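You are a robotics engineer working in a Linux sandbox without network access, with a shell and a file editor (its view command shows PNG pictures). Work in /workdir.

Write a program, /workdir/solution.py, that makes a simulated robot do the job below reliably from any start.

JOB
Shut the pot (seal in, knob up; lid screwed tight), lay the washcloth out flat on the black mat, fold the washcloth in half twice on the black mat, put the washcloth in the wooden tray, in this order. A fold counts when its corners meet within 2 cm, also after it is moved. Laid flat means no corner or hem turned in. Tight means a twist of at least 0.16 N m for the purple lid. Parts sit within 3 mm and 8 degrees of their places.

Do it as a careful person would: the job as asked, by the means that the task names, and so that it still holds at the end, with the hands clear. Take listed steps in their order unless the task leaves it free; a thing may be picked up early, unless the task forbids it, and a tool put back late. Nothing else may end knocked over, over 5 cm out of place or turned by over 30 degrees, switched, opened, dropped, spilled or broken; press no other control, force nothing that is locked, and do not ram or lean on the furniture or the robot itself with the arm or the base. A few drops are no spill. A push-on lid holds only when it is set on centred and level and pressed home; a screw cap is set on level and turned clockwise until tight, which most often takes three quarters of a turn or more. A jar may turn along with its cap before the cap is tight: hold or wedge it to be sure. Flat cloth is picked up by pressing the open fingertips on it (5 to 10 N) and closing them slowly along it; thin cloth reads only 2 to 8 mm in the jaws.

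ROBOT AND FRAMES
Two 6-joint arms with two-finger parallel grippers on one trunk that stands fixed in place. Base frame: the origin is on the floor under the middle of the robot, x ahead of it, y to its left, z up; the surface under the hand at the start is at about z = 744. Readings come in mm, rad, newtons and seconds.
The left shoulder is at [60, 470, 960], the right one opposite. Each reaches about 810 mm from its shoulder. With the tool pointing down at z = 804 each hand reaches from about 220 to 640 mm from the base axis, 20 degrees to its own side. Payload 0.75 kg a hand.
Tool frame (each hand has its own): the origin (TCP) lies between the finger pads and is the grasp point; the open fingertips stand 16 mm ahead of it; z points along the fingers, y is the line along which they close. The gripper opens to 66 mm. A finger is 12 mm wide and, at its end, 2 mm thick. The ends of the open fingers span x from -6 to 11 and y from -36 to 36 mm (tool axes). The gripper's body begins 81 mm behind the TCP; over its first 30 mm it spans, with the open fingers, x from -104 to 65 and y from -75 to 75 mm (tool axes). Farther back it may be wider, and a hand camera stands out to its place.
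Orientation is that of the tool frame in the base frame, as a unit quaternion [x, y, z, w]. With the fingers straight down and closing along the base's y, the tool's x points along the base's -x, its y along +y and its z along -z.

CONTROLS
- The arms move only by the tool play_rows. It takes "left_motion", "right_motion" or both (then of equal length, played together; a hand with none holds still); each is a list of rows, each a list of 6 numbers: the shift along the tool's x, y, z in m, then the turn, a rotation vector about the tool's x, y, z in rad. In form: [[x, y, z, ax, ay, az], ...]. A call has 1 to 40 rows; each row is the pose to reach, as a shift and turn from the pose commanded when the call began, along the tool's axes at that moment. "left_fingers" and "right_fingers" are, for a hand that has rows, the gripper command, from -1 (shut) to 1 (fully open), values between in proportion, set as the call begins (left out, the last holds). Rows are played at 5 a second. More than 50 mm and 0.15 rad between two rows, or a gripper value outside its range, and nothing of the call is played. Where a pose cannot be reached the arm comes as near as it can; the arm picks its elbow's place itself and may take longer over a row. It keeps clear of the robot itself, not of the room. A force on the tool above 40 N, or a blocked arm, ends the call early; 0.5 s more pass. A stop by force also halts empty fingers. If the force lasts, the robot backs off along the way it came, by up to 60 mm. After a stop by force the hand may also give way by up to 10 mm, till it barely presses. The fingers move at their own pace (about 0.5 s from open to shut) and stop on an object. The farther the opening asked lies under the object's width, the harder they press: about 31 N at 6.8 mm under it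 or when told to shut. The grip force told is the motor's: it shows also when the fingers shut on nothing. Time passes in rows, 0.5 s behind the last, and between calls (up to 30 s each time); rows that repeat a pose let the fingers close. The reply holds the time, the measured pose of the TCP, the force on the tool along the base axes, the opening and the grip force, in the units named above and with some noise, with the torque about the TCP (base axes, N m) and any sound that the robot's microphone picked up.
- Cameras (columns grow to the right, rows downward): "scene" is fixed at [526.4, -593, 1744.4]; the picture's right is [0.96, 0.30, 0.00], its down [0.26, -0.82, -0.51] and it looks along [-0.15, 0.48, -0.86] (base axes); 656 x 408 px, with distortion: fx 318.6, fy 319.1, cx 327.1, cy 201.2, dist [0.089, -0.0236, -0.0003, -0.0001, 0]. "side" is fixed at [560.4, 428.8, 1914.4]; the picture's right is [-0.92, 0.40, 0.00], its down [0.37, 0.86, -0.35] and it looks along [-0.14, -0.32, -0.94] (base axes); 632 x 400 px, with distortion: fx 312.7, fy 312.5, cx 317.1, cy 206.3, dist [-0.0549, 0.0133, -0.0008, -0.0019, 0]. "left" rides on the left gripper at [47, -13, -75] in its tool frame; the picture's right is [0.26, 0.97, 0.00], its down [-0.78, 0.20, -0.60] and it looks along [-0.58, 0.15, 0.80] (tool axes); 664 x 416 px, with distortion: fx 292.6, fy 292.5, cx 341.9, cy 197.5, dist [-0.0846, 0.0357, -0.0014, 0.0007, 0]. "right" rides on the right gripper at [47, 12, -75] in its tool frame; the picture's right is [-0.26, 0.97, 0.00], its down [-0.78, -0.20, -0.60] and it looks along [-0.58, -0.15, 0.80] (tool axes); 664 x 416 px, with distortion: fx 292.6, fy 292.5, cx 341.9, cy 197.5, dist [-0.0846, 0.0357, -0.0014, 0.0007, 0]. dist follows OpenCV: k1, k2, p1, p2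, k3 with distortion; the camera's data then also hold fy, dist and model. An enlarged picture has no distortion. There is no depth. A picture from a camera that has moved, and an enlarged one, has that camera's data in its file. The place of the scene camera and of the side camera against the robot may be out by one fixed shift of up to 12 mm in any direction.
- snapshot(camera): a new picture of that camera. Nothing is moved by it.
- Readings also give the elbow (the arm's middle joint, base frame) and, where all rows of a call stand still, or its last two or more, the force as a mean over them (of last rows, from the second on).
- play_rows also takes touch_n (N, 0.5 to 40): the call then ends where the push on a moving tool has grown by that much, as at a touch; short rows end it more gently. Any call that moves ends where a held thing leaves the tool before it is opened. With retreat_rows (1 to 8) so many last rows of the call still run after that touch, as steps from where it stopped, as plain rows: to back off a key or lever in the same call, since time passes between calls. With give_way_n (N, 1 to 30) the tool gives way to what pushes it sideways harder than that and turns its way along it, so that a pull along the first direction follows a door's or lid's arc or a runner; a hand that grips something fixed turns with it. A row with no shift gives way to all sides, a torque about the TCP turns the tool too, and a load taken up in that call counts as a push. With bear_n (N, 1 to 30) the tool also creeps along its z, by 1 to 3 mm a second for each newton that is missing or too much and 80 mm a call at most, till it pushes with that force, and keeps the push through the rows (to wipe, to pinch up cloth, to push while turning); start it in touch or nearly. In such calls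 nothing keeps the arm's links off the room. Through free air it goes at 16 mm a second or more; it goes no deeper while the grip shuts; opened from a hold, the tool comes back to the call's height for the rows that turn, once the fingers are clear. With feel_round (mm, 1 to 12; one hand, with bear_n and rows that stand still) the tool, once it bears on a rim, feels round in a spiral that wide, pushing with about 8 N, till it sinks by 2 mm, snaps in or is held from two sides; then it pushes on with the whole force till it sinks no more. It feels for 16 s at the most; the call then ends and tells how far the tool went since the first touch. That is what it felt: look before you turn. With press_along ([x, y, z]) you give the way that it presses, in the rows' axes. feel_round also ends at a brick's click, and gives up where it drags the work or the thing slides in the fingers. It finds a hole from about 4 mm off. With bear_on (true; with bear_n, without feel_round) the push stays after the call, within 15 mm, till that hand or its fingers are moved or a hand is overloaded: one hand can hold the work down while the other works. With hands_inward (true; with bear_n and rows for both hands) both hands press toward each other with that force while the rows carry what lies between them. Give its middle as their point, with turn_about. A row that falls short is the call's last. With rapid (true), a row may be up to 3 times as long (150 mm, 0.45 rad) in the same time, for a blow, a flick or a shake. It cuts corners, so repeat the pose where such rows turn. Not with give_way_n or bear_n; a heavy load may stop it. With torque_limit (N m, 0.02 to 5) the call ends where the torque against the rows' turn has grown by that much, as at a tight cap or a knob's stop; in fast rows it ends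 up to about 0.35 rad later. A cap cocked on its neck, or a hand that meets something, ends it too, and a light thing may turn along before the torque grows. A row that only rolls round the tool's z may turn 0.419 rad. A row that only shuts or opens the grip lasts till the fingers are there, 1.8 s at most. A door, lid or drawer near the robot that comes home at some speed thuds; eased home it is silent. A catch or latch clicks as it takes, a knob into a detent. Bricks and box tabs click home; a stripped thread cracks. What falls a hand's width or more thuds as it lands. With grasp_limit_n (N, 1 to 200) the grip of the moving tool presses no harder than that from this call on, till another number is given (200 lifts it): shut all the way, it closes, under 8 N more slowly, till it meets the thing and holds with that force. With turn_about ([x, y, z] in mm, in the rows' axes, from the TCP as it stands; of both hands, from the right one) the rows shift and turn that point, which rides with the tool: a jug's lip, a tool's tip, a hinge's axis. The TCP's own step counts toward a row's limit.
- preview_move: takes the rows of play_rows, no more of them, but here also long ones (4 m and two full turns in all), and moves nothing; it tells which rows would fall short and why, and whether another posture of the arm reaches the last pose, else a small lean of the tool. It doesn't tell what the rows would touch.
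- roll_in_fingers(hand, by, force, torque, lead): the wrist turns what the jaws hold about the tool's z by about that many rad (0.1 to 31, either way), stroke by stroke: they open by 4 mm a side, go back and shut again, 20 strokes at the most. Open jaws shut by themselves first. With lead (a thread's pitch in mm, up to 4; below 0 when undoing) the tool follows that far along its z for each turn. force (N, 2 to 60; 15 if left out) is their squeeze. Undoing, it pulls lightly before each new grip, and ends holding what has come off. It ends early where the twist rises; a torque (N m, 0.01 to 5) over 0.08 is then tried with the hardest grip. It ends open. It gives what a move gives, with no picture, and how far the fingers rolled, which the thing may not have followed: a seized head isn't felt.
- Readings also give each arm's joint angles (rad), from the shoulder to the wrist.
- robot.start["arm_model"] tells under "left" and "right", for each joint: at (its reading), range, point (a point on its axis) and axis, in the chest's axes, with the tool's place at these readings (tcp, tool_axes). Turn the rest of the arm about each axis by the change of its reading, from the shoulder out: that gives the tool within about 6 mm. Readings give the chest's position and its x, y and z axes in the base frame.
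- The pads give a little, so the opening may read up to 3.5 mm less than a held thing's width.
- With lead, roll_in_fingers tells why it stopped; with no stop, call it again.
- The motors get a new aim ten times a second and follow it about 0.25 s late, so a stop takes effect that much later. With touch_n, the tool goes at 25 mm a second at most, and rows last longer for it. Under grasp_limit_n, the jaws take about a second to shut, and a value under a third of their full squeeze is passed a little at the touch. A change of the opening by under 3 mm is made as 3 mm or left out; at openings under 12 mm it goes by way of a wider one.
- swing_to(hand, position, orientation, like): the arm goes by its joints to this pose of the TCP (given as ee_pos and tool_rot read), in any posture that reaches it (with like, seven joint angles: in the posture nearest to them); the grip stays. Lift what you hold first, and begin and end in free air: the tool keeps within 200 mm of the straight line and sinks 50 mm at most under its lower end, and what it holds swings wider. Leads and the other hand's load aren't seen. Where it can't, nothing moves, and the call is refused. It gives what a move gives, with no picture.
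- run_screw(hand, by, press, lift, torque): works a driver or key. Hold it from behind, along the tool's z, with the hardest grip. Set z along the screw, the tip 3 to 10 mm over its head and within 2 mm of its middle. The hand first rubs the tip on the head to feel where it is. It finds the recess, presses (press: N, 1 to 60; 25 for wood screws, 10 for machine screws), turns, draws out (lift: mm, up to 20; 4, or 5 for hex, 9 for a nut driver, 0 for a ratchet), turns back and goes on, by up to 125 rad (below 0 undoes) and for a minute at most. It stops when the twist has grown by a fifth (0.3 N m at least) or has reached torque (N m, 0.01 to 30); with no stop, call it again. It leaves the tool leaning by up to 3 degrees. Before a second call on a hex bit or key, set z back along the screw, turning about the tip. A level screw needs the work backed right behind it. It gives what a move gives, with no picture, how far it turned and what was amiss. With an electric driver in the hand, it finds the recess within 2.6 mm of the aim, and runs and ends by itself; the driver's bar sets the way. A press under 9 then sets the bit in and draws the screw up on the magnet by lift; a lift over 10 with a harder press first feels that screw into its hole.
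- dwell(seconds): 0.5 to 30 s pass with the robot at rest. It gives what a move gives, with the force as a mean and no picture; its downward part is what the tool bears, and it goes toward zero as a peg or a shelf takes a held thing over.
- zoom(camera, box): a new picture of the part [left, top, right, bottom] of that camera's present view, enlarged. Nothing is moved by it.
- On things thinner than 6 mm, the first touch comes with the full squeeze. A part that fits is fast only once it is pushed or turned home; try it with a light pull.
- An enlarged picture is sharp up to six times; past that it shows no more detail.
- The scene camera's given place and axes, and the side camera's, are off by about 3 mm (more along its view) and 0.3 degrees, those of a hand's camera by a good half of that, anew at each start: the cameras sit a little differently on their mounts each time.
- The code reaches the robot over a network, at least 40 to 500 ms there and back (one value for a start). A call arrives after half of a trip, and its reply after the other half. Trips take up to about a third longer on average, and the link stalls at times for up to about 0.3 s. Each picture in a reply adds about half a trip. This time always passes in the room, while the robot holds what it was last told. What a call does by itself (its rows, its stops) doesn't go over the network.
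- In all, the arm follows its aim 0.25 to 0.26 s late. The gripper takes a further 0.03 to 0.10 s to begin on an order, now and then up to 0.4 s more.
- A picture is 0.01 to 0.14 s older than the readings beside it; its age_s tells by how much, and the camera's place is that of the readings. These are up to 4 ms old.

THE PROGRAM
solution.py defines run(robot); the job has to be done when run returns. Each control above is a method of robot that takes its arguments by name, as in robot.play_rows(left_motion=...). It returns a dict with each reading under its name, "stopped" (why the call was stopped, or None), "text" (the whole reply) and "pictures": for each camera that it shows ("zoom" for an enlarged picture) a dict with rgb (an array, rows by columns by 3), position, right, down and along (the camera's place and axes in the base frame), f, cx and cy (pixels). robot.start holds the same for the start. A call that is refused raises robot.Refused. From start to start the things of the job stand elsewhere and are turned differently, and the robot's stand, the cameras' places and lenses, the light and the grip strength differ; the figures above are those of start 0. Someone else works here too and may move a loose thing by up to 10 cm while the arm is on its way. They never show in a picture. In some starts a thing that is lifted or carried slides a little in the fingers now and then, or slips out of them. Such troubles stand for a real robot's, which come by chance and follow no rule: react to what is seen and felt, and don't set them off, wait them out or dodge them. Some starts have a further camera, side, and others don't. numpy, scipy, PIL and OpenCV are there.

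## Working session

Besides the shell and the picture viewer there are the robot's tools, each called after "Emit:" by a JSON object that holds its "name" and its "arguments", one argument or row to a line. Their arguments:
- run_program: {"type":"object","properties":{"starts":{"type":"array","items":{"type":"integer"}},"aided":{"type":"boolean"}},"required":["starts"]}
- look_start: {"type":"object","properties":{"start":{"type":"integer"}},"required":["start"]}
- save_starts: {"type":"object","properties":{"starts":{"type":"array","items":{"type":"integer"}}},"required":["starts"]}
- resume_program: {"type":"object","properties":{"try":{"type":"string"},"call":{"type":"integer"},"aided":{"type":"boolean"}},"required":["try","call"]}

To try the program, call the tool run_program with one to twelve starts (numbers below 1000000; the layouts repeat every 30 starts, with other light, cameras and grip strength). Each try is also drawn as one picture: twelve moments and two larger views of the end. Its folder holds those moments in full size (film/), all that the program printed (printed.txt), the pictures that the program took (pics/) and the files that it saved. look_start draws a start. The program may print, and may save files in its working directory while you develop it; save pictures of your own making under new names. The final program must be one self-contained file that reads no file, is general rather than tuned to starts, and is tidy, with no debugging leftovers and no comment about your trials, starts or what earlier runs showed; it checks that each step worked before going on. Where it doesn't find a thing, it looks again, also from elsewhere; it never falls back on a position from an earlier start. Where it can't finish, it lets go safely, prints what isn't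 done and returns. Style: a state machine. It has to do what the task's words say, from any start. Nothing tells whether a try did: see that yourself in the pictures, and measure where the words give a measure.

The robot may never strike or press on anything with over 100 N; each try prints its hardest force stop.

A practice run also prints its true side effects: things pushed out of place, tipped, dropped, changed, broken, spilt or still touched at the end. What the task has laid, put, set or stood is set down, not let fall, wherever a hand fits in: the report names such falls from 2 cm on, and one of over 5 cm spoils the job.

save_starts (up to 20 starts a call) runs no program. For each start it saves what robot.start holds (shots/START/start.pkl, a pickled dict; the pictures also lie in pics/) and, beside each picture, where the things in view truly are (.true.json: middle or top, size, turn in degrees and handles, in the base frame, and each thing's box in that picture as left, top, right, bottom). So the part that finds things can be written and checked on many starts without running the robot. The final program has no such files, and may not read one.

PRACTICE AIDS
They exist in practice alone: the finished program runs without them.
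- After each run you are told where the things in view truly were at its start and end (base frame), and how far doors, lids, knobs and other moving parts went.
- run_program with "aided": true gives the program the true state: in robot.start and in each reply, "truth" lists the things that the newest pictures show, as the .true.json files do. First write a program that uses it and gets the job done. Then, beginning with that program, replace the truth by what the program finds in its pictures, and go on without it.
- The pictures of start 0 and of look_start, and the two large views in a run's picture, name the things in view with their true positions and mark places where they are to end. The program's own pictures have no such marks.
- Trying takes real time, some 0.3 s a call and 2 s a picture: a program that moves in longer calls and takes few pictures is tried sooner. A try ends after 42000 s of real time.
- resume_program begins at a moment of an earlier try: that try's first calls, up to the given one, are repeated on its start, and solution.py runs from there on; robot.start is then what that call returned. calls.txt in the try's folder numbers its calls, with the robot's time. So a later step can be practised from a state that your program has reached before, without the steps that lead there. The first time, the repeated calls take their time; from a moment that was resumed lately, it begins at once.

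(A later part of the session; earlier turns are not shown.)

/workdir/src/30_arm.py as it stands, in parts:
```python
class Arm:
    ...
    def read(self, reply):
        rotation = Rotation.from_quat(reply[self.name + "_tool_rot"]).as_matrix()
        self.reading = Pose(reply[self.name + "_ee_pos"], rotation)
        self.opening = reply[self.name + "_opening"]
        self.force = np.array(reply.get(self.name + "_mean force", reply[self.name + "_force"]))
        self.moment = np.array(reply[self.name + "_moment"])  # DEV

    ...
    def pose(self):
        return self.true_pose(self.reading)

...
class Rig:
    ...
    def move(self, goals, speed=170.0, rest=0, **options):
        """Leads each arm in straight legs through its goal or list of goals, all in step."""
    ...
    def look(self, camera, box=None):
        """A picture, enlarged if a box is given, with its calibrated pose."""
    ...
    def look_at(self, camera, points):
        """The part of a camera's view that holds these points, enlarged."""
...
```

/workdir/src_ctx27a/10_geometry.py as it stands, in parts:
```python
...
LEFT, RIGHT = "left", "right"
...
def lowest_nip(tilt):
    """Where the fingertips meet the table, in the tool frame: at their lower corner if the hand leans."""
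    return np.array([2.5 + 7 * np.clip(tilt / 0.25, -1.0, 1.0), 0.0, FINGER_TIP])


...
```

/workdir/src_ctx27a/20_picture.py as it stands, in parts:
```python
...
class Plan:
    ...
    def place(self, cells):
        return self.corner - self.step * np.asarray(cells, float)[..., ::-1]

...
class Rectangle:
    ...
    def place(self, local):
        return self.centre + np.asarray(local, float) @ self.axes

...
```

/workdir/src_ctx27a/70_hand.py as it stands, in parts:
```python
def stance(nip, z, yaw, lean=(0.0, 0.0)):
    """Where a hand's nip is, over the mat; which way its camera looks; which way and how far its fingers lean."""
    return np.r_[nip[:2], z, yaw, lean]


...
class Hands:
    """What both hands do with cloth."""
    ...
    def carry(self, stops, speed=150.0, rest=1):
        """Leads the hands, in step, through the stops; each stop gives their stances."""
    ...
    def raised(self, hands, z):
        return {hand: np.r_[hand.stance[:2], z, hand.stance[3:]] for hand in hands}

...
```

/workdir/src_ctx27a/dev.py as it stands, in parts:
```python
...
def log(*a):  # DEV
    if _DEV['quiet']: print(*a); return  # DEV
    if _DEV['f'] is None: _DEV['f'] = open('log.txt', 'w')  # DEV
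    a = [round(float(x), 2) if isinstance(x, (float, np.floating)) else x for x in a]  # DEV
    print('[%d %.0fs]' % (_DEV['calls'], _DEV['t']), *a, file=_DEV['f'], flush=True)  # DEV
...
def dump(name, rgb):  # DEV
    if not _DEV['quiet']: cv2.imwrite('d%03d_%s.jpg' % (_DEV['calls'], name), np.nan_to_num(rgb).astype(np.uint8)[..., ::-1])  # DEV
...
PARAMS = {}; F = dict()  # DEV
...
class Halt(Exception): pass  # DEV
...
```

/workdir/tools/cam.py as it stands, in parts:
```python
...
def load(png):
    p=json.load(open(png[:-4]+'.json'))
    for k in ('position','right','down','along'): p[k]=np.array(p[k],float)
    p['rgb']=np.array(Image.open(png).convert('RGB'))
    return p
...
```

```bash
cd /workdir && ls runs/243_start222/pics | sed -n '1,5p'; ls runs/243_start222/pics | grep -E "^25[0-9]"; grep calibrate runs/243_start222/log.txt | tail -2; python3 - <<'EOF'
import cv2,glob,numpy as np
ims=[]
for n in (257,433,591):
    f=glob.glob('/workdir/runs/243_start222/d%d_trouble.jpg'%n)[0]; im=cv2.imread(f); ims.append(im)
cv2.imwrite('/workdir/viz/a.png',cv2.resize(ims[0],None,fx=1.8,fy=1.8,interpolation=cv2.INTER_CUBIC))
EOF
grep -h "other arm" runs/2[2-4]*/log.txt | grep -c stopped:; grep -l "other arm" runs/2[0-4]*/log.txt
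```

```text
000_left.json
000_left.png
000_right.json
000_right.png
000_scene.json
250_zoom.json
250_zoom.png
251_zoom.json
251_zoom.png
253_zoom.json
253_zoom.png
255_zoom.json
255_zoom.png
256_zoom.json
256_zoom.png
[18 23s] calibrate left 594 593 0.14 [-0.2  0.3 -0.4 -0.3 -2.1 -2.1 -0.2 -0.1  0.1] [-8.3 17.1  0.7  2.1  1.5] [ 0.1 -0.3 -0. ] [ 1.8 -0.7 -1.1]
[18 23s] calibrate right 553 553 0.16 [ 0.2  0.4 -0.6 -0.7  1.1  1.7 -0.1 -0.1 -0. ] [-2.2  6.5  0.4  3.   2.3] [-0.  -0.4  0. ] [ 2.  -0.3  0. ]
5
runs/224_start157/log.txt
runs/243_start222/log.txt
```

View /workdir/viz/a.png

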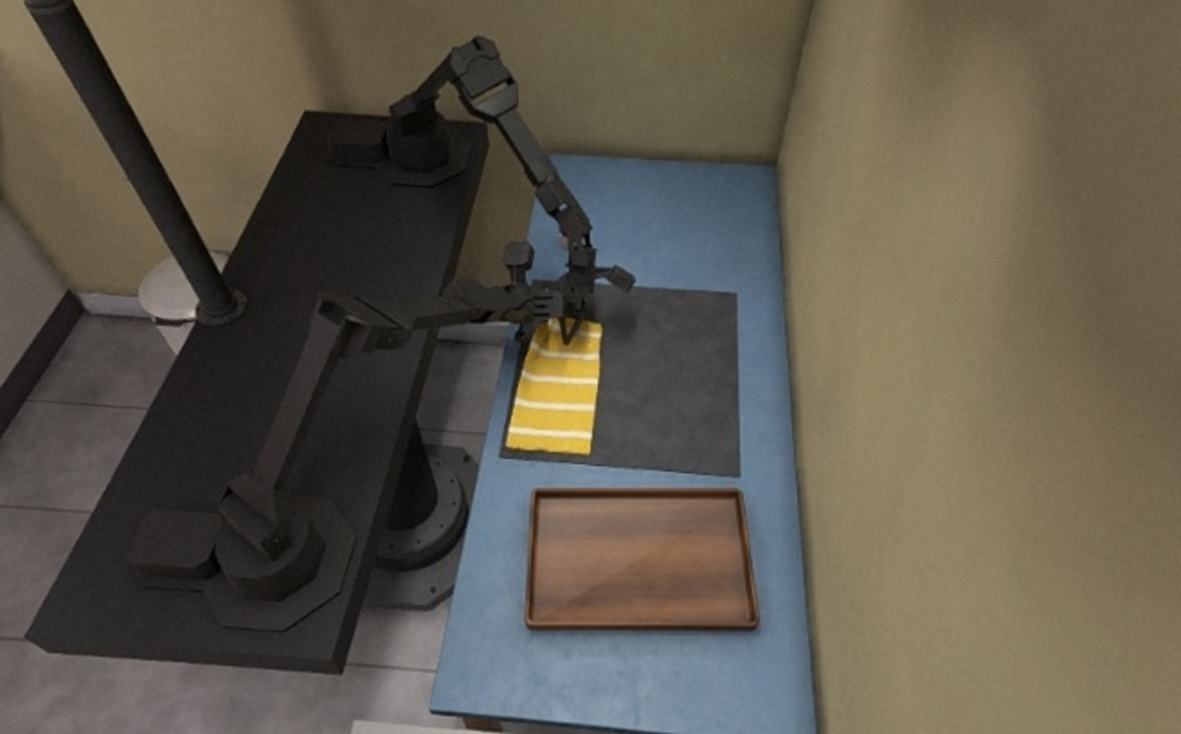

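```bash
cd /workdir && python3 - <<'EOF'
import pickle,numpy as np,glob,re
np.set_printoptions(precision=2,suppress=True,linewidth=200)
for d in sorted(glob.glob('runs/243_*'))+sorted(glob.glob('runs/234_*')):
    L=pickle.load(open(d+'/lags.pkl','rb'))
    lines=open(d+'/log.txt').read().split('\n')
    for i,l in enumerate(lines):
        if 'REL staggered' in l:
            m=next((x for x in lines[i:i+30] if 'carried right' in x),None)
            if m is None: continue
            n=int(m[1:].split()[0])
            g=lambda k,a:next((e for e in L if e['n']==k and e['arm']==a),None)
            r0,l1,r1,l2=g(n,'right'),g(n+2,'left'),g(n+3,'right'),g(n+3,'left')
            if r1 is None: continue
            print(d[5:],n,'R',r0['p'].round(),r1['p'].round(),np.array(r1['q']),'L',l1['p'].round(),l2['p'].round(),np.array(l2['q']),m.split('yaw')[1])
EOF
grep -h "other arm" runs/224_start157/log.txt | cut -c1-250
```

```text
243_start222 253 R [360.  78. 816.] [377.  75. 809.] [ 1.01  0.78  0.    1.42  0.48  0.22 -0.98] L [410.  65. 771.] [424.  57. 771.] [0.69 0.8  0.   1.42 0.69 0.77 0.22]  90.16 tilt 42.55
243_start222 429 R [357.  81. 820.] [376.  78. 810.] [ 1.02  0.78  0.    1.43  0.4   0.18 -0.91] L [404.  67. 772.] [423.  57. 771.] [0.69 0.81 0.   1.42 0.7  0.78 0.17]  90.81 tilt 42.9
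243_start222 587 R [363.  87. 819.] [384.  80. 813.] [ 1.04  0.79  0.    1.4  -0.01  0.18 -0.56] L [406.  66. 772.] [424.  57. 771.] [0.68 0.83 0.   1.36 0.67 0.87 0.11]  93.55 tilt 42.6
243_start222 686 R [357.  78. 819.] [360.  82. 788.] [ 1.04  0.82  0.    1.43  0.48  0.18 -0.94] L [407.  69. 772.] [455.  51. 771.] [0.66 0.87 0.   1.29 0.67 0.81 0.17]  88.0 tilt 43.14
243_start223 257 R [317. 137. 816.] [315. 141. 784.] [ 1.17  0.92  0.    1.26  0.19  0.19 -0.65] L [376. 114. 774.] [427. 106. 774.] [0.61 0.68 0.   1.67 0.85 0.62 0.01]  91.39 tilt 46.22
243_start224 254 R [340. 116. 817.] [342. 117. 791.] [ 1.09  0.87  0.    1.31  0.52  0.22 -0.95] L [377. 110. 774.] [438. 112. 772.] [0.6  0.69 0.   1.65 0.81 0.61 0.09]  92.15 tilt 43.81
243_start225 279 R [338. 124. 813.] [337. 128. 785.] [ 1.12  0.91  0.    1.27  0.31  0.2  -0.7 ] L [380. 112. 770.] [439. 107. 771.] [ 0.61  0.7   0.    1.63  0.77  0.61 -0.05]  89.7 tilt 45.57
243_start226 384 R [369.  77. 817.] [372.  79. 787.] [ 1.02  0.83  0.    1.39  0.51  0.23 -0.9 ] L [418.  68. 777.] [474.  62. 777.] [0.63 0.83 0.   1.36 0.72 0.69 0.17]  89.91 tilt 43.19
243_start227 252 R [354.  82. 819.] [357.  84. 786.] [ 1.06  0.83  0.    1.4   0.26  0.21 -0.8 ] L [404.  64. 772.] [462.  54. 772.] [0.65 0.87 0.   1.27 0.66 0.81 0.18]  93.78 tilt 42.5
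243_start228 251 R [328. 129. 812.] [329. 131. 786.] [ 1.13  0.9   0.    1.28  0.28  0.19 -0.74] L [379. 112. 773.] [440. 114. 773.] [ 0.59  0.7   0.    1.64  0.8   0.62 -0.01]  86.57 tilt 45.89
243_start229 227 R [344.  69. 811.] [346.  70. 777.] [ 1.05  0.8   0.    1.48  0.5   0.21 -1.03] L [399.  58. 778.] [462.  54. 778.] [0.65 0.82 0.   1.37 0.74 0.7  0.16]  92.18 tilt 44.77
243_start230 216 R [336. 123. 818.] [334. 126. 786.] [ 1.13  0.89  0.    1.29  0.22  0.18 -0.71] L [381. 113. 774.] [445. 112. 774.] [0.59 0.71 0.   1.61 0.78 0.65 0.07]  91.79 tilt 45.96
243_start231 246 R [310.  91. 817.] [310.  95. 785.] [ 1.14  0.8   0.    1.46  0.3   0.19 -0.81] L [378.  66. 772.] [442.  65. 775.] [0.67 0.78 0.   1.45 0.69 0.69 0.2 ]  90.1 tilt 41.05
243_start232 283 R [320.  74. 810.] [324.  77. 782.] [ 1.09  0.78  0.    1.5   0.46  0.2  -0.99] L [369.  58. 768.] [433.  60. 769.] [0.7  0.79 0.   1.43 0.62 0.71 0.17]  93.66 tilt 42.76
243_start233 556 R [330. 174. 812.] [330. 178. 788.] [ 1.18  1.04  0.    0.98 -0.07  0.32 -0.24] L [363. 165. 769.] [420. 154. 768.] [ 0.53  0.66  0.    1.74  0.78  0.71 -0.19]  86.64 tilt 45.45
234_start165 130 R [332. 123. 811.] [334. 128. 785.] [ 1.13  0.91  0.    1.27  0.23  0.21 -0.68] L [374. 112. 770.] [433. 108. 770.] [ 0.61  0.7   0.    1.65  0.79  0.61 -0.05]  93.89 tilt 45.96
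234_start166 150 R [370.  69. 817.] [371.  75. 786.] [ 1.01  0.82  0.    1.41  0.58  0.22 -0.97] L [416.  63. 776.] [478.  60. 778.] [0.63 0.84 0.   1.33 0.71 0.7  0.18]  90.0 tilt 42.35
234_start167 124 R [355.  73. 819.] [356.  76. 786.] [ 1.04  0.81  0.    1.44  0.48  0.22 -1.02] L [405.  61. 772.] [467.  58. 772.] [0.64 0.86 0.   1.29 0.66 0.78 0.21]  93.28 tilt 43.07
234_start168 377 R [320. 133. 814.] [320. 136. 786.] [ 1.18  0.91  0.    1.27 -0.2   0.18 -0.31] L [372. 110. 774.] [438. 104. 774.] [ 0.6   0.72  0.    1.59  0.77  0.67 -0.04]  89.51 tilt 46.27
234_start168 582 R [320. 133. 814.] [323. 138. 786.] [ 1.16  0.91  0.    1.26 -0.04  0.18 -0.47] L [377. 114. 774.] [437. 110. 774.] [ 0.6   0.7   0.    1.62  0.78  0.66 -0.04]  90.0 tilt 45.87
234_start169 288 R [348.  71. 810.] [349.  73. 780.] [ 1.04  0.81  0.    1.43  0.47  0.27 -0.98] L [400.  65. 778.] [464.  63. 777.] [0.64 0.81 0.   1.41 0.74 0.68 0.17]  91.87 tilt 42.64
234_start169 461 R [348.  66. 811.] [353.  69. 779.] [ 1.03  0.81  0.    1.44  0.52  0.27 -1.06] L [404.  59. 778.] [459.  56. 777.] [0.66 0.81 0.   1.41 0.74 0.67 0.19]  93.37 tilt 40.78
234_start170 124 R [328. 130. 812.] [327. 134. 784.] [ 1.13  0.91  0.    1.26  0.37  0.2  -0.91] L [373. 114. 773.] [438. 113. 772.] [0.59 0.69 0.   1.65 0.81 0.62 0.07]  96.18 tilt 45.84
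234_start171 124 R [322.  87. 816.] [325.  87. 783.] [ 1.11  0.8   0.    1.46  0.3   0.19 -0.86] L [390.  58. 773.] [454.  57. 772.] [0.67 0.83 0.   1.36 0.66 0.73 0.24]  91.69 tilt 43.07
234_start172 438 R [329.  76. 816.] [330.  78. 782.] [ 1.1   0.79  0.    1.49  0.16  0.17 -0.66] L [378.  54. 768.] [448.  49. 767.] [0.69 0.87 0.   1.29 0.57 0.8  0.17]  90.71 tilt 40.66
234_start172 702 R [328.  72. 812.] [332.  74. 782.] [ 1.08  0.78  0.    1.5   0.41  0.19 -0.86] L [377.  54. 767.] [445.  54. 766.] [0.69 0.84 0.   1.35 0.6  0.76 0.16]  88.04 tilt 42.39
234_start173 387 R [349. 177. 816.] [348. 180. 786.] [ 1.16  1.08  0.    0.91 -0.03  0.34 -0.19] L [381. 166. 769.] [444. 158. 768.] [ 0.5   0.69  0.    1.66  0.74  0.74 -0.17]  80.04 tilt 46.15
234_start174 168 R [326. 181. 817.] [327. 184. 787.] [ 1.19  1.06  0.    0.97 -0.05  0.29 -0.36] L [375. 163. 775.] [435. 158. 772.] [ 0.5   0.66  0.    1.73  0.82  0.7  -0.2 ]  92.15 tilt 46.34
234_start175 174 R [346.  86. 814.] [346.  90. 781.] [ 1.08  0.83  0.    1.41  0.3   0.19 -0.87] L [400.  60. 771.] [468.  55. 771.] [0.65 0.89 0.   1.25 0.63 0.82 0.22]  93.68 tilt 42.51
234_start175 496 R [345.  87. 814.] [349.  93. 781.] [ 1.06  0.85  0.    1.39  0.49  0.21 -1.01] L [404.  64. 772.] [462.  58. 771.] [0.65 0.86 0.   1.31 0.65 0.78 0.22]  91.41 tilt 44.24
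[518 888s]    told: {'left hand out of reach, approached as far as the arm can': 'row 9 (row 9: the arm would meet the other arm; short by 11.0 mm and 0.0 rad)', 'right hand out of reach, approached as far as the arm can': 'row 9 (row 9: the arm woulTraceback (most recent call last):
  File "<stdin>", line 14, in <module>
TypeError: 'NoneType' object is not subscriptable
```

```bash
cd /workdir && ls runs/243_start222/pics | grep 000_; cat > exp/b1.py <<'EOF'
P = PARAMS.get
def gshots(rig, name):
    c = (rig.left.pose.p + rig.right.pose.p) / 2 + [-10, 10, 70]
    box = np.array([c + [a * 120, b * 90, z] for a in (-1, 1) for b in (-1, 1) for z in (-50, 50)])
    ims = [rig.look_at(n, box).rgb for n in rig.fixed] + [rig.look(n).rgb for n in (LEFT, RIGHT)]
    ims = [cv2.resize(i, (664, 416)) for i in ims]
    ims += [ims[0] * 0] * (4 - len(ims))
    dump(name, np.vstack([np.hstack(ims[:2]), np.hstack(ims[2:])]))
    for a in rig.arms: log(name, a.name, a.pose.p, a.pose.R.T.ravel() * 100, a.force)
def slip_under(self, hand, holder, end, width):
    arm, roll, wide, entry, last = hand.arm, 0.55, 52.0, P('entry', 55.0), width - 25
    def under(along, depth=19.0, z=2.0, opening=wide):
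        return stance(end.place([along, -depth - opening / 2 * np.cos(roll)]),
                      z + (opening / 2 + 2) * np.sin(roll), end.yaw, -roll * end.axes[1])
    hand.nip = lowest_nip(0.0)
    self.carry([{holder: stance(holder.stance, 62, holder.stance[3], P('lean', [0.3, 0.75]) @ end.axes)}], 80)
    holder.stance = self.raised([holder], 20)[holder]
    way_in = [hand.pose(at) for at in (under(last, -60, 55), under(entry + 10, -35, 12), under(entry, -8))]
    to_corner = {arm: hand.pose(under(last)), holder.arm: holder.pose(holder.stance)}
    self.rig.move({arm: way_in}, speed=120, rest=1, openings={arm: wide})
    gshots(self.rig, 'a')
    self.rig.move({arm: hand.pose(under(entry))}, speed=40, rest=1)
    gshots(self.rig, 'b')
    self.rig.move(to_corner, speed=50, rest=1)
    gshots(self.rig, 'c')
    raise Halt('x')
Hands.slip_under = slip_under
EOF
./mk 'peek=1,keep=0' exp/b1.py
```

```text
000_left.json
000_left.png
000_right.json
000_right.png
000_scene.json
000_scene.png
000_side.json
000_side.png
```

Emit:
{"name": "resume_program", "arguments": {
  "try": "243_start222",
  "call": 236,
  "aided": true
}}

```text
start 222: the program ran to its end; ended at 524 s after 32 calls; force stops 1, the hardest at 48 N; side effects: washcloth is still touched; picture: runs/244_start222/film.png
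truly, at the start (base frame, mm): body butter pot middle [391.0, 278.0, 766.0], turned 90.0 degrees; white seal middle [386.0, 436.0, 746.0], turned -82.0 degrees; purple lid middle [470.0, 508.0, 750.0], turned -61.0 degrees; washcloth middle [575.0, 325.0, 755.0], its own corners [[622.0, 330.0, 745.0], [620.0, 247.0, 741.0], [535.0, 310.0, 741.0], [547.0, 486.0, 742.0]], 36% lying open; black mat top [540.0, 0.0, 744.0], turned -90.0 degrees; cloth tray top [584.0, -380.0, 746.0], turned -85.0 degrees
truly, at the end (base frame, mm): body butter pot middle [401.0, 330.0, 766.0], turned 77.0 degrees; white seal middle [400.0, 330.0, 792.0], turned -78.0 degrees; purple lid middle [401.0, 330.0, 793.0], turned 152.0 degrees; washcloth middle [421.0, -50.0, 750.0], its own corners [[489.0, -197.0, 746.0], [488.0, -199.0, 745.0], [484.0, 100.0, 745.0], [488.0, 90.0, 746.0]], 47% lying open; black mat top [540.0, 0.0, 744.0], turned -90.0 degrees; cloth tray top [584.0, -380.0, 746.0], turned -85.0 degrees
```

```bash
cd /workdir; tail -14 runs/244_start222/log.txt | cut -c1-220; ls runs/244_start222/d*_[abc].jpg; python3 - <<'EOF'
import cv2,glob,numpy as np
ims=[cv2.imread(glob.glob('/workdir/runs/244_start222/d*_%s.jpg'%n)[0]) for n in 'bc']
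g=lambda im:(255*(im/255.)**.55).astype(np.uint8)
cv2.imwrite('/workdir/viz/a.png',g(np.vstack([ims[0][:416],ims[1]])))
EOF
```

```text
[250 505s]   landed right [356.9  88.5   1.5] off [4.2 4.7 1.3] yaw 90.16 lean [ 4.9 11.5] roll 4.71 [ -7.8 -10.3  12.2]
[251 506s]   shut right 2.2 moved [7.5 4.1 1.9] roll 4.79 [-6.4 -9.2 10.7]
[252 506s] cloth [[493, -194, 2], [491, -195, 1], [492, 104, 1], [497, 87, 2]] open 0.51 top 15.0 pairs 18 all 299
[253 509s]   carried right 2.2 [364.7  92.1  56.1] off [ 0.3 -0.6 -5.9] yaw 90.16 tilt 42.78
[258 512s] a left [409.9  99.4 775.2] [-100.    -0.9   -0.1   -0.7   85.3  -52.2    0.6  -52.2  -85.3] [-7.1  5.4  7.8]
[258 512s] a right [360.3  87.9 817.8] [  8.5 -76.8 -63.5 -96.6   9.2 -24.1  24.3  63.4 -73.4] [ 2.7  4.3 -3.5]
[263 517s] b left [415.1  76.4 775.1] [-100.    -2.1    0.2   -1.9   85.1  -52.5    0.9  -52.5  -85.1] [-5.6  7.5  6.9]
[263 517s] b right [360.6  87.3 818.5] [  8.5 -76.8 -63.5 -96.6   9.2 -24.1  24.3  63.4 -73.4] [ 2.7  3.9 -2.9]
[264 521s]    stopped: stopped in row 6 (left hand): the force on the tool passed its limit at 48 N (the readings are from after the stop) (hand on the other arm); the commanded pose is now the measured one
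[264 521s]    told: {'stopped in row 6 (left hand)': 'the force on the tool passed its limit at 48 N (the readings are from after the stop) (hand on the other arm); the commanded pose is now the measured one'}
[268 521s] c left [430.9  65.6 775.1] [-99.6  -3.    8.   -6.6  85.8 -50.9  -5.3 -51.3 -85.7] [-1.8  2.8  7.6]
[268 521s] c right [376.2  86.3 809.1] [  6.3 -77.5 -62.8 -96.5  11.3 -23.7  25.5  62.1 -74.1] [2.5 2.2 1.4]
[268 521s] HALT x
[268 521s] real seconds 582.57
runs/244_start222/d258_a.jpg
runs/244_start222/d263_b.jpg
runs/244_start222/d268_c.jpg
```

View /workdir/viz/a.png

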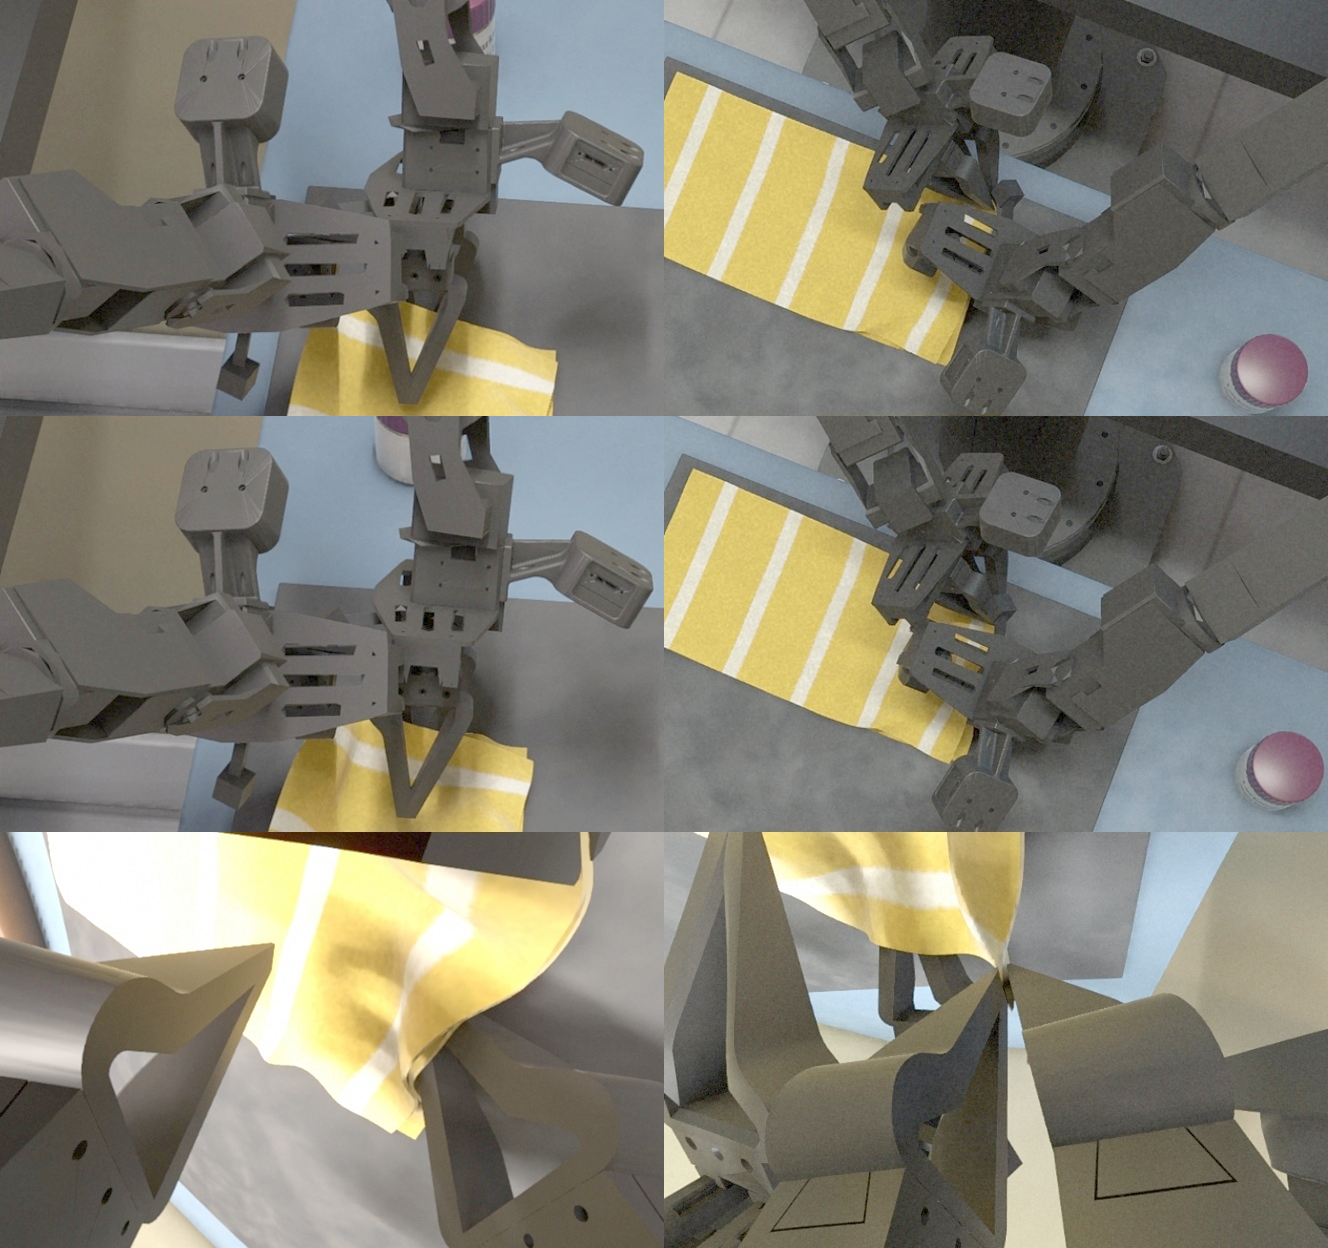

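```bash
cd /workdir && for s in 231 232 228 226; do echo $s; grep -E "REL|TAIL|shut left|STATE|sheet" runs/243_start$s/log.txt | awk '/STATE lay/{b=""} {b=b"\n"$0} END{print b}' | cut -c1-190 | head -24; done; ls runs/243_start231 runs/243_start232 | grep -E "^d(2[4-9]|3)" | tr '\n' ' '
```

```text
231

[183 335s] STATE lay 2
[193 360s] sheet [479.4 -13.6] sides [292.8 292.6 283.7 288.9] fill 1.010 gaps [ 7.4  3.8 10.1  1.1] share 0.966 blunt [22. 11. 17. 11.] turn -1.99
[193 360s] STATE judge_cloth 3
[193 360s] STATE groom 1
[206 389s] sheet [476.1 -17.2] sides [294.2 287.5 281.2 289.3] fill 1.015 gaps [ 2.   2.6 10.4  0.8] share 0.961 blunt [12. 10. 19.  9.] turn -2.51
[206 389s] STATE judge_cloth 4
[206 389s] STATE fold_once 1
[208 391s] REL flat 0 3 2 1 BR [610,-169,6] TR-BR [-263,29,-5] BL [626,121,11] TL-BL [-287,20,-4]
[214 408s]   shut left 2.5 moved [-1.3  1.9 -0.5] roll -0.07 [ 1.4 -1.3 10.1]
[219 413s] REL hang BR [538,-204,40] TR-BR [-4,11,7] BL [552,74,49] TL-BL [-43,18,0]
[227 426s] sheet [393.2 -58.4] sides [143.9 291.4 143.7 288.1] fill 1.017 gaps [1.3 0.9 3.6 0.9] share 0.483 blunt [12.  8. 14.  8.] turn -0.45
[228 426s] REL fold1 BR [461,-206,7] TR-BR [-26,26,-1] BL [465,84,13] TL-BL [-1,10,-12]
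[228 426s] STATE fold_twice 1
[230 429s] REL start BR [461,-206,7] TR-BR [-26,26,-1] BL [465,84,13] TL-BL [-1,10,-12]
[236 441s] REL staggered BR [461,-206,7] TR-BR [-26,26,-1] BL [469,69,14] TL-BL [-5,25,-13]
[252 471s]   shut left 2.7 off [1.2 2.3 1. ]
[254 471s] REL pinched BR [459,-192,6] TR-BR [-27,25,0] BL [456,88,22] TL-BL [-2,5,4]
[256 476s] REL hang BR [431,150,30] TR-BR [-21,-14,17] BL [416,156,319] TL-BL [-3,4,5]
[260 484s] REL tail BR [427,76,5] TR-BR [-20,-17,-2] BL [470,-24,118] TL-BL [-3,3,5]
[261 484s] TAIL off plan [-25.6  11.8] turn [  0.7 -10.1] notch [-1.5  1.2] at [425.6  75.1]
[265 486s] TAIL off plan [-0.1 -0.1] turn [ 4.3 -1.4] notch [-1.7  0.9] at [425.6  75. ]
[267 490s] REL placed BR [427,75,6] TR-BR [-20,-16,-4] BL [422,64,38] TL-BL [-3,5,3] BL-BR [-5,-11,32] ALL 42.0 xy 25.6
[276 502s] sheet [379.6  -9.9] sides [147.  147.7 155.3 131.3] fill 0.984 gaps [1.4 9.8 1.9 6.1] share 0.236 blunt [16.  8. 12. 13.] turn 17.68
232

[220 406s] STATE lay 2
[230 430s] sheet [478.9 -13.4] sides [290.2 284.  289.4 292. ] fill 0.997 gaps [6.2 3.9 4.3 2.9] share 0.950 blunt [18.  9. 13. 10.] turn -1.64
[230 430s] STATE judge_cloth 4
[230 430s] STATE groom 1
[243 458s] sheet [477.2 -12.5] sides [296.4 290.6 289.5 291.2] fill 1.007 gaps [9.8 1.4 0.3 2.4] share 0.979 blunt [16. 12. 12. 10.] turn -2.64
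[243 458s] STATE judge_cloth 5
[243 458s] STATE fold_once 1
[245 461s] REL flat 0 3 2 1 BR [616,-166,5] TR-BR [-289,15,-4] BL [617,115,18] TL-BL [-281,27,-17]
[251 477s]   shut left 2.9 moved [ 1.1  2.1 -0.5] roll -0.12 [-1.1  1.6  9.4]
[256 482s] REL hang BR [534,-200,38] TR-BR [-8,2,-2] BL [548,84,52] TL-BL [-19,12,-12]
[264 494s] sheet [390.1 -50.9] sides [147.9 296.7 147.4 297.9] fill 0.996 gaps [5.2 5.  6.2 2.2] share 0.499 blunt [14. 10. 13. 15.] turn 1.03
[265 494s] REL fold1 BR [464,-200,10] TR-BR [-2,0,-6] BL [452,84,19] TL-BL [8,14,-18]
[265 494s] STATE fold_twice 1
[267 498s] REL start BR [464,-200,10] TR-BR [-2,0,-6] BL [452,84,19] TL-BL [8,14,-18]
[273 510s] REL staggered BR [464,-200,10] TR-BR [-2,0,-6] BL [454,70,20] TL-BL [6,28,-19]
[289 540s]   shut left 2.4 off [0.7 1.6 2.4]
[291 540s] REL pinched BR [462,-190,10] TR-BR [-1,0,-6] BL [453,90,23] TL-BL [0,4,1]
[293 546s] REL hang BR [446,138,29] TR-BR [-11,19,2] BL [420,159,320] TL-BL [0,4,2]
[297 553s] REL tail BR [431,79,6] TR-BR [-2,1,1] BL [475,-23,117] TL-BL [0,4,1]
[298 553s] TAIL off plan [-21.8  15.8] turn [3.2 3.8] notch [-5.3  1.8] at [428.4  79.9]
[302 556s] TAIL off plan [ 0.9 -0.7] turn [-0.6 -1.4] notch [-4.9  2.6] at [429.5  79.5]
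[304 560s] REL placed BR [431,79,6] TR-BR [-3,1,1] BL [432,71,36] TL-BL [0,4,0] BL-BR [1,-8,30] ALL 31.1 xy 9.8
[313 572s] sheet [386.8  -4. ] sides [155.1 145.5 152.8 145.2] fill 0.990 gaps [4.7 7.3 1.9 2.6] share 0.253 blunt [10.  9. 12.  7.] turn 18.43
228

[196 356s] STATE lay 1
[206 381s] sheet [476.   17.7] sides [295.9 300.2 294.3 284.8] fill 0.984 gaps [5.8 5.2 1.6 0.4] share 0.969 blunt [18. 14. 13. 11.] turn 3.74
[206 381s] STATE judge_cloth 3
[206 381s] STATE groom 1
[211 386s] sheet [476.1  17.4] sides [296.7 299.9 294.6 284.5] fill 0.986 gaps [6.  4.2 1.3 1.1] share 0.971 blunt [20. 13. 13. 11.] turn 3.98
[211 386s] STATE judge_cloth 4
[211 386s] STATE fold_once 1
[213 389s] REL flat 0 3 2 1 BR [631,-118,2] TR-BR [-295,-20,2] BL [607,160,13] TL-BL [-292,-3,-6]
[219 405s]   shut left 4.1 moved [-1.3  0.1  0.5] roll -0.11 [ 0.1 -0.4 12. ]
[224 410s] REL hang BR [541,-152,35] TR-BR [-31,2,-1] BL [535,128,40] TL-BL [-23,9,-5]
[232 422s] sheet [391.6  -3.1] sides [142.3 288.3 146.1 293.7] fill 1.006 gaps [3.7 1.  4.7 0.9] share 0.482 blunt [17. 10. 13. 13.] turn 0.0
[233 422s] REL fold1 BR [464,-150,4] TR-BR [-4,1,-3] BL [458,137,14] TL-BL [0,11,-13]
[233 422s] STATE fold_twice 1
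[235 425s] REL start BR [464,-150,4] TR-BR [-4,1,-3] BL [458,137,14] TL-BL [0,11,-13]
[241 438s] REL staggered BR [464,-150,5] TR-BR [-4,1,-4] BL [461,121,14] TL-BL [-3,27,-13]
[257 467s]   shut left 2.6 off [-2.1 -3.4  2.5]
[259 467s] REL pinched BR [463,-144,5] TR-BR [-2,0,-4] BL [457,133,26] TL-BL [1,11,-7]
[261 472s] REL hang BR [449,131,26] TR-BR [-12,17,1] BL [430,159,318] TL-BL [-3,11,-4]
[265 480s] REL tail BR [438,84,1] TR-BR [-2,-1,2] BL [485,-24,122] TL-BL [-2,11,-4]
[266 480s] TAIL off plan [-15.5  15.8] turn [4.3 1.8] notch [-3.9  0.5] at [434.5  81.5]
[270 482s] TAIL off plan [ 0.6 -1. ] turn [ 0.6 -1.5] notch [-3.3  1.7] at [435.3  80.8]
[272 486s] REL placed BR [438,84,1] TR-BR [-2,-1,2] BL [450,72,39] TL-BL [-3,9,-9] BL-BR [12,-12,38] ALL 41.6 xy 17.8
[281 498s] sheet [395.3   1.2] sides [154.3 146.3 149.4 145.8] fill 1.001 gaps [ 5.6 11.6  1.1  2.5] share 0.253 blunt [13. 35. 11. 13.] turn 14.72
226

[320 591s] STATE lay 2
[331 620s] sheet [508.4   8.5] sides [287.4 297.  297.4 298.6] fill 0.996 gaps [11.8  3.3  4.6  0.6] share 0.990 blunt [32. 15. 18. 11.] turn 1.73
[331 620s] STATE judge_cloth 6
[331 620s] STATE groom 2
[344 652s] sheet [507.    6.7] sides [286.  296.9 293.4 299.4] fill 0.989 gaps [9.5 3.6 4.4 3.1] share 0.975 blunt [14. 13. 18. 12.] turn 1.29
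[344 652s] STATE judge_cloth 7
[344 652s] STATE fold_once 2
[346 654s] REL flat 2 3 0 1 BR [655,-136,1] TR-BR [-290,-5,5] BL [633,148,1] TL-BL [-273,1,3]
[352 670s]   shut left 2.5 moved [-1.2 -1.2  0.2] roll 0.15 [-1.9  1.  11.7]
[357 674s] REL hang BR [547,-197,37] TR-BR [-12,1,1] BL [558,83,55] TL-BL [-4,4,-20]
[365 686s] sheet [421.1 -53.5] sides [140.7 296.3 146.4 301.2] fill 0.985 gaps [7.8 2.9 3.1 4.7] share 0.482 blunt [13. 10. 10. 15.] turn -0.67
[366 686s] REL fold1 BR [490,-200,1] TR-BR [-6,-1,0] BL [479,84,2] TL-BL [10,10,-1]
[366 686s] STATE fold_twice 1
[368 688s] REL start BR [490,-200,1] TR-BR [-6,-1,0] BL [479,84,2] TL-BL [10,10,-1]
[374 700s] REL staggered BR [490,-200,1] TR-BR [-6,-1,0] BL [480,76,3] TL-BL [9,18,-2]
[390 733s]   shut left 2.8 off [0.7 2.6 2.2]
[392 733s] REL pinched BR [492,-185,1] TR-BR [-8,-5,0] BL [475,86,14] TL-BL [14,7,6]
[394 738s] REL hang BR [499,160,31] TR-BR [-9,-7,-5] BL [456,161,305] TL-BL [12,9,6]
[398 745s] REL tail BR [509,78,2] TR-BR [-14,6,4] BL [512,-25,110] TL-BL [11,11,6]
[399 745s] TAIL off plan [7.5 5.1] turn [-3.1 -3. ] notch [-15.6   9.8] at [499.9  79.6]
[403 747s] TAIL off plan [-0.3  0.8] turn [-0.6  0.8] notch [-16.    8.7] at [499.4  80.4]
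[405 751s] REL placed BR [509,78,2] TR-BR [-14,6,4] BL [492,64,16] TL-BL [13,10,4] BL-BR [-17,-14,14] ALL 26.1 xy 22.0
[414 762s] sheet [451.2  -1.2] sides [146.9 143.5 145.8 146.3] fill 0.997 gaps [7.7 0.8 2.6 0.7] share 0.241 blunt [21.  9. 13. 12.] turn 12.93
d241_view.jpg d245_peek.jpg d253_peek.jpg d257_hang.jpg d261_view.jpg d264_own.jpg d265_view.jpg d276_view.jpg d288_view.jpg d292_peek.jpg d307_view.jpg d310_view.jpg d243_view.jpg d247_view.jpg d248_view.jpg d253_peek.jpg d255_hang.jpg d264_view.jpg d275_view.jpg d278_view.jpg d282_peek.jpg d290_peek.jpg d294_hang.jpg d298_view.jpg d301_own.jpg d302_view.jpg d313_view.jpg d325_view.jpg d329_peek.jpg d344_view.jpg d347_view.jpg 
```

```bash
cd /workdir && python3 - <<'EOF'
import cv2,numpy as np
fs=['243_start231/d193_view','243_start231/d206_view','243_start231/d276_view','243_start232/d243_view','243_start232/d313_view']
ims=[cv2.imread('runs/%s.jpg'%f) for f in fs]
ims=[cv2.resize(i,(1100,int(i.shape[0]*1100/i.shape[1])),interpolation=cv2.INTER_CUBIC) for i in ims]
cv2.imwrite('viz/a.png',np.vstack(ims))
EOF
```

```text
(no output)
```

View /workdir/viz/a.png

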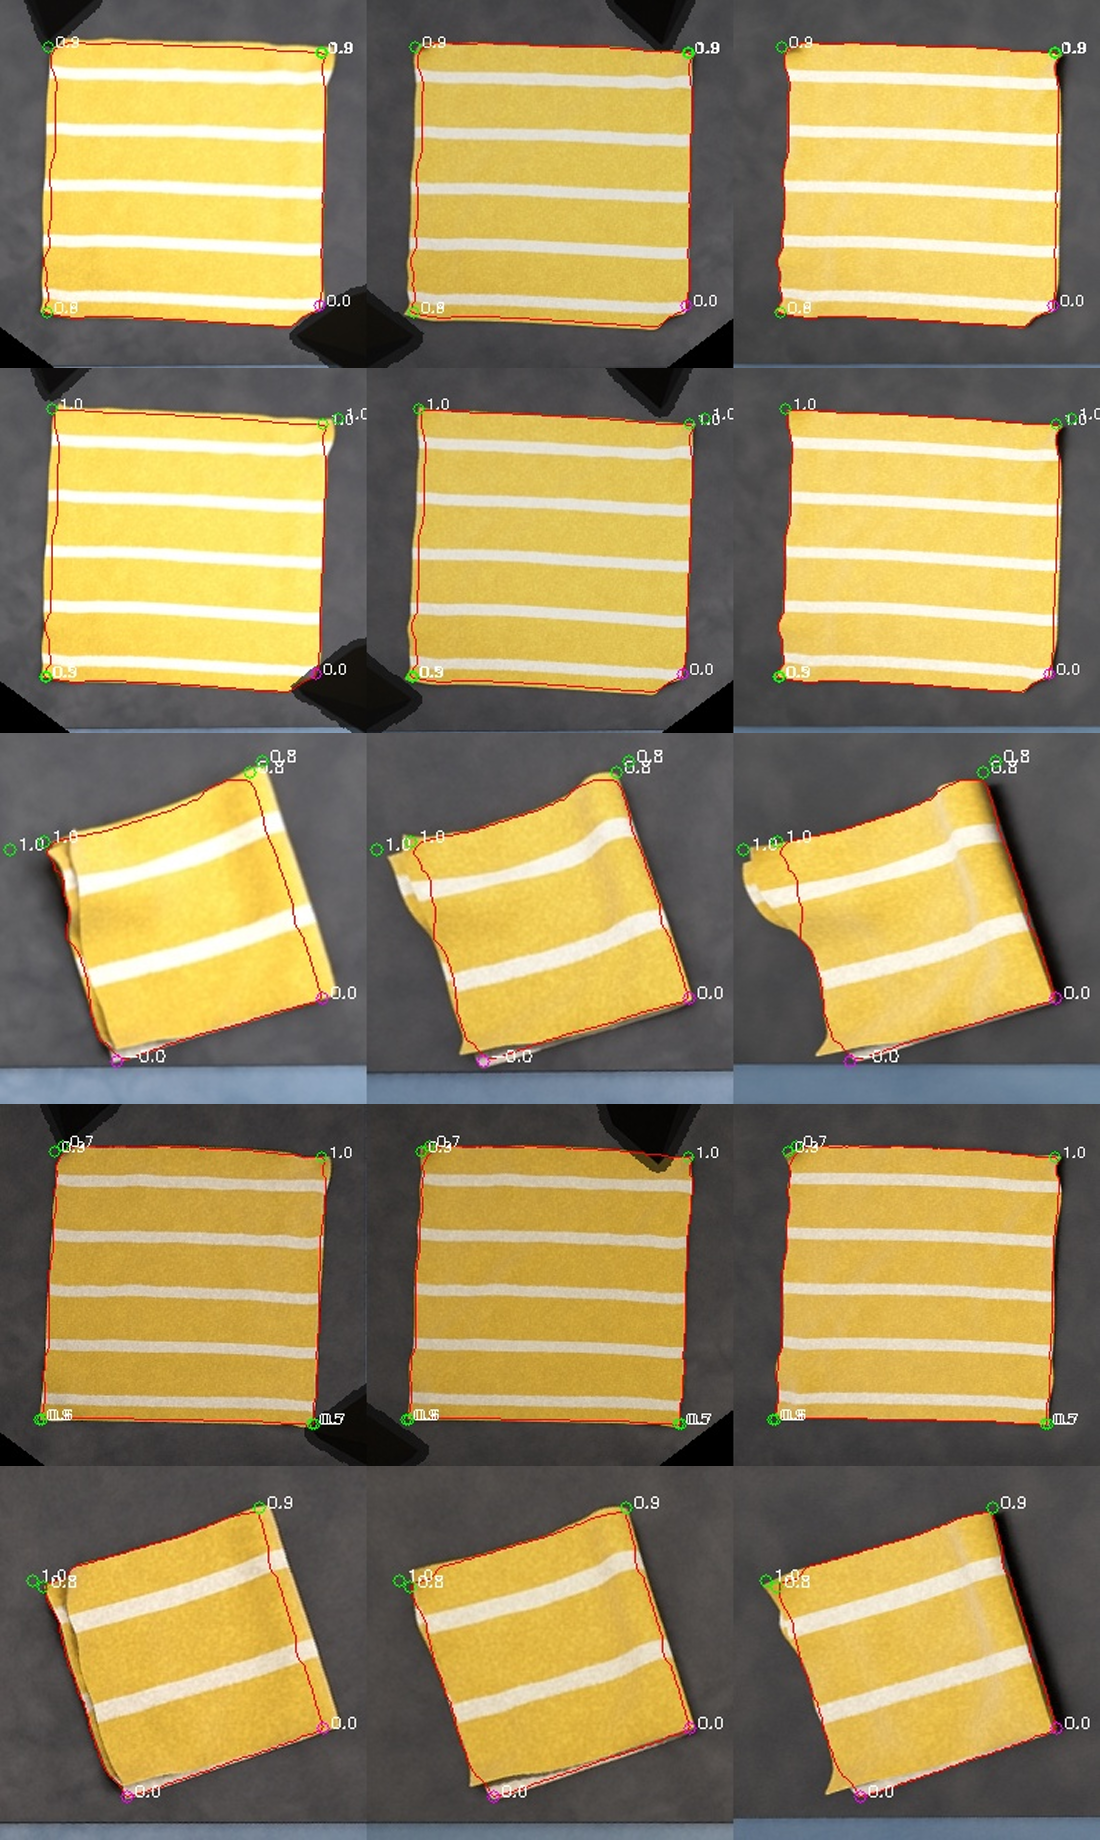

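```bash
cd /workdir && ls -t tools | head -20; grep -l "pics.pkl" tools/* | tr '\n' ' '; cat tools/lib.py 2>/dev/null | head -50; sed -n 1,110p src/20_picture.py; nproc; df -h /workdir | tail -1
```

```text
a2.sh
st11.py
f1.py
tslip.py
st10.py
qlib.py
tview.py
tdata.py
a1.sh
st9.py
lint.py
st8.py
fl.py
stack.py
st7.py
st6.py
st5.py
dd.py
x.sh
st4.py
tools/flatset.py tools/off.py tools/pics.py tools/qdata.py tools/tdata.py class Picture:
    """A camera picture. Its colours are (blue, green, light) log ratios to the table's."""

    def __init__(self, data, table_colour=None):
        self.rgb = np.asarray(data["rgb"])
        self.pose = Pose(data["position"], np.column_stack([data[k] for k in ("right", "down", "along")]))
        self.focal = np.array([data["f"], data.get("fy", data["f"])], float)
        self.centre = np.array([data["cx"], data["cy"]], float)
        self.distortion = np.array(data.get("dist", np.zeros(5)), float)
        self.size = np.array(self.rgb.shape[1::-1])
        smooth = cv2.GaussianBlur(self.rgb.astype(np.float32), (0, 0), 0.8) + 3
        red, green, blue = np.log(smooth).transpose(2, 0, 1)
        colour = np.dstack([blue - red, green - (red + blue) / 2, np.log(smooth.mean(axis=2))])
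        if table_colour is None:
            lit = colour[colour[..., 2] > np.log(45)]
            table_colour = np.median(lit[lit[:, 0] > np.percentile(lit[:, 0], 98) - 0.15], axis=0)
        self.table_colour = table_colour
        self.colour = (colour - table_colour).astype(np.float32)
        self.hidden = np.zeros(self.rgb.shape[:2], np.float32)

    def project(self, points, pose=None):
        """Pixels of base-frame points; far outside the picture for those out of view."""
        pose = pose or self.pose
        local = (np.asarray(points, float) - pose.p) @ pose.R
        depth = np.maximum(local[..., 2], 1e-3)
        x, y = np.clip(local[..., 0] / depth, -2, 2), np.clip(local[..., 1] / depth, -2, 2)
        k1, k2, p1, p2, k3 = self.distortion
        r2 = x * x + y * y
        gain = np.maximum(1 + r2 * (k1 + r2 * (k2 + r2 * k3)), 0.7)
        bent = np.stack([x * gain + 2 * p1 * x * y + p2 * (r2 + 2 * x * x),
                         y * gain + 2 * p2 * x * y + p1 * (r2 + 2 * y * y)], axis=-1)
        return self.centre + self.focal * bent

    def rays(self, pixels):
        pixels = np.asarray(pixels, float)
        bent = ((pixels - self.centre) / self.focal).reshape(-1, 1, 2)
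        straight = cv2.undistortPoints(bent, np.eye(3), self.distortion).reshape(pixels.shape)
        return unit(at_height(straight, 1.0) @ self.pose.R.T)

    def holds(self, pixels, margin=0):
        return ((pixels >= margin) & (pixels <= self.size - 1 - margin)).all(axis=-1)

    def sample(self, pixels, image=None):
        """Colours at a two-dimensional array of pixels; NaN outside the picture."""
        image = self.colour if image is None else image
        pixels = np.asarray(pixels, np.float32)
        return cv2.remap(image, pixels[..., 0], pixels[..., 1], cv2.INTER_LINEAR, borderValue=(np.nan,) * 4)


class Plan:
    """A level grid on which pictures are laid out as seen from above."""

    def __init__(self, centre, half, step):
        half = np.broadcast_to(half, 2)
        self.corner = np.asarray(centre, float)[:2] + half
        self.step = float(step)
        self.shape = tuple(np.round(2 * half / step).astype(int) + 1)
        rows, columns = np.indices(self.shape)
        self.xy = self.place(np.dstack([columns, rows]))

    def place(self, cells):
        return self.corner - self.step * np.asarray(cells, float)[..., ::-1]

    def cell(self, xy):
        return ((self.corner - np.asarray(xy, float)[..., :2]) / self.step)[..., ::-1]

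    def draw(self, picture, z, image=None):
        return picture.sample(picture.project(at_height(self.xy, z)), image)


def disc(radius):
    size = 2 * int(round(radius)) + 1
    return cv2.getStructuringElement(cv2.MORPH_ELLIPSE, (size, size))


def is_table(colour):
    return (colour[..., 0] > -0.15) & (colour[..., 1] > -0.15) & (colour[..., 2] > -0.9)


def is_mat(colour):
    return (np.abs(colour[..., 0] + 0.34) < 0.15) & (np.abs(colour[..., 2] + 0.45) < 0.5)


class Rectangle:
    """A level frame: a middle and a turn."""

    def __init__(self, centre, yaw=0.0):
        self.centre = np.asarray(centre, float)
        self.yaw = float(yaw)
        self.axes = np.array([heading(yaw), across(heading(yaw))])

    def place(self, local):
        return self.centre + np.asarray(local, float) @ self.axes

    def local(self, xy):
        return (np.asarray(xy, float)[..., :2] - self.centre) @ self.axes.T


class Mat(Rectangle):
    def holds(self, xy, margin=0.0):
        return bool((np.abs(self.local(xy)) < MAT_HALF - margin).all())

    def outline(self, per_side=40):
        """Points along the edge and the outward direction at each."""
        along = np.linspace(-0.96, 0.96, per_side)[:, None]
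        normals = np.array([[1.0, 0], [-1, 0], [0, 1], [0, -1]])
        points = np.concatenate([(n + along * across(n)) * MAT_HALF for n in normals])
        return self.place(points), np.repeat(normals, per_side, axis=0) @ self.axes

    def match_edge(self, picture, reach):
2
/dev/vda        252G   35G   47G  43% /
```

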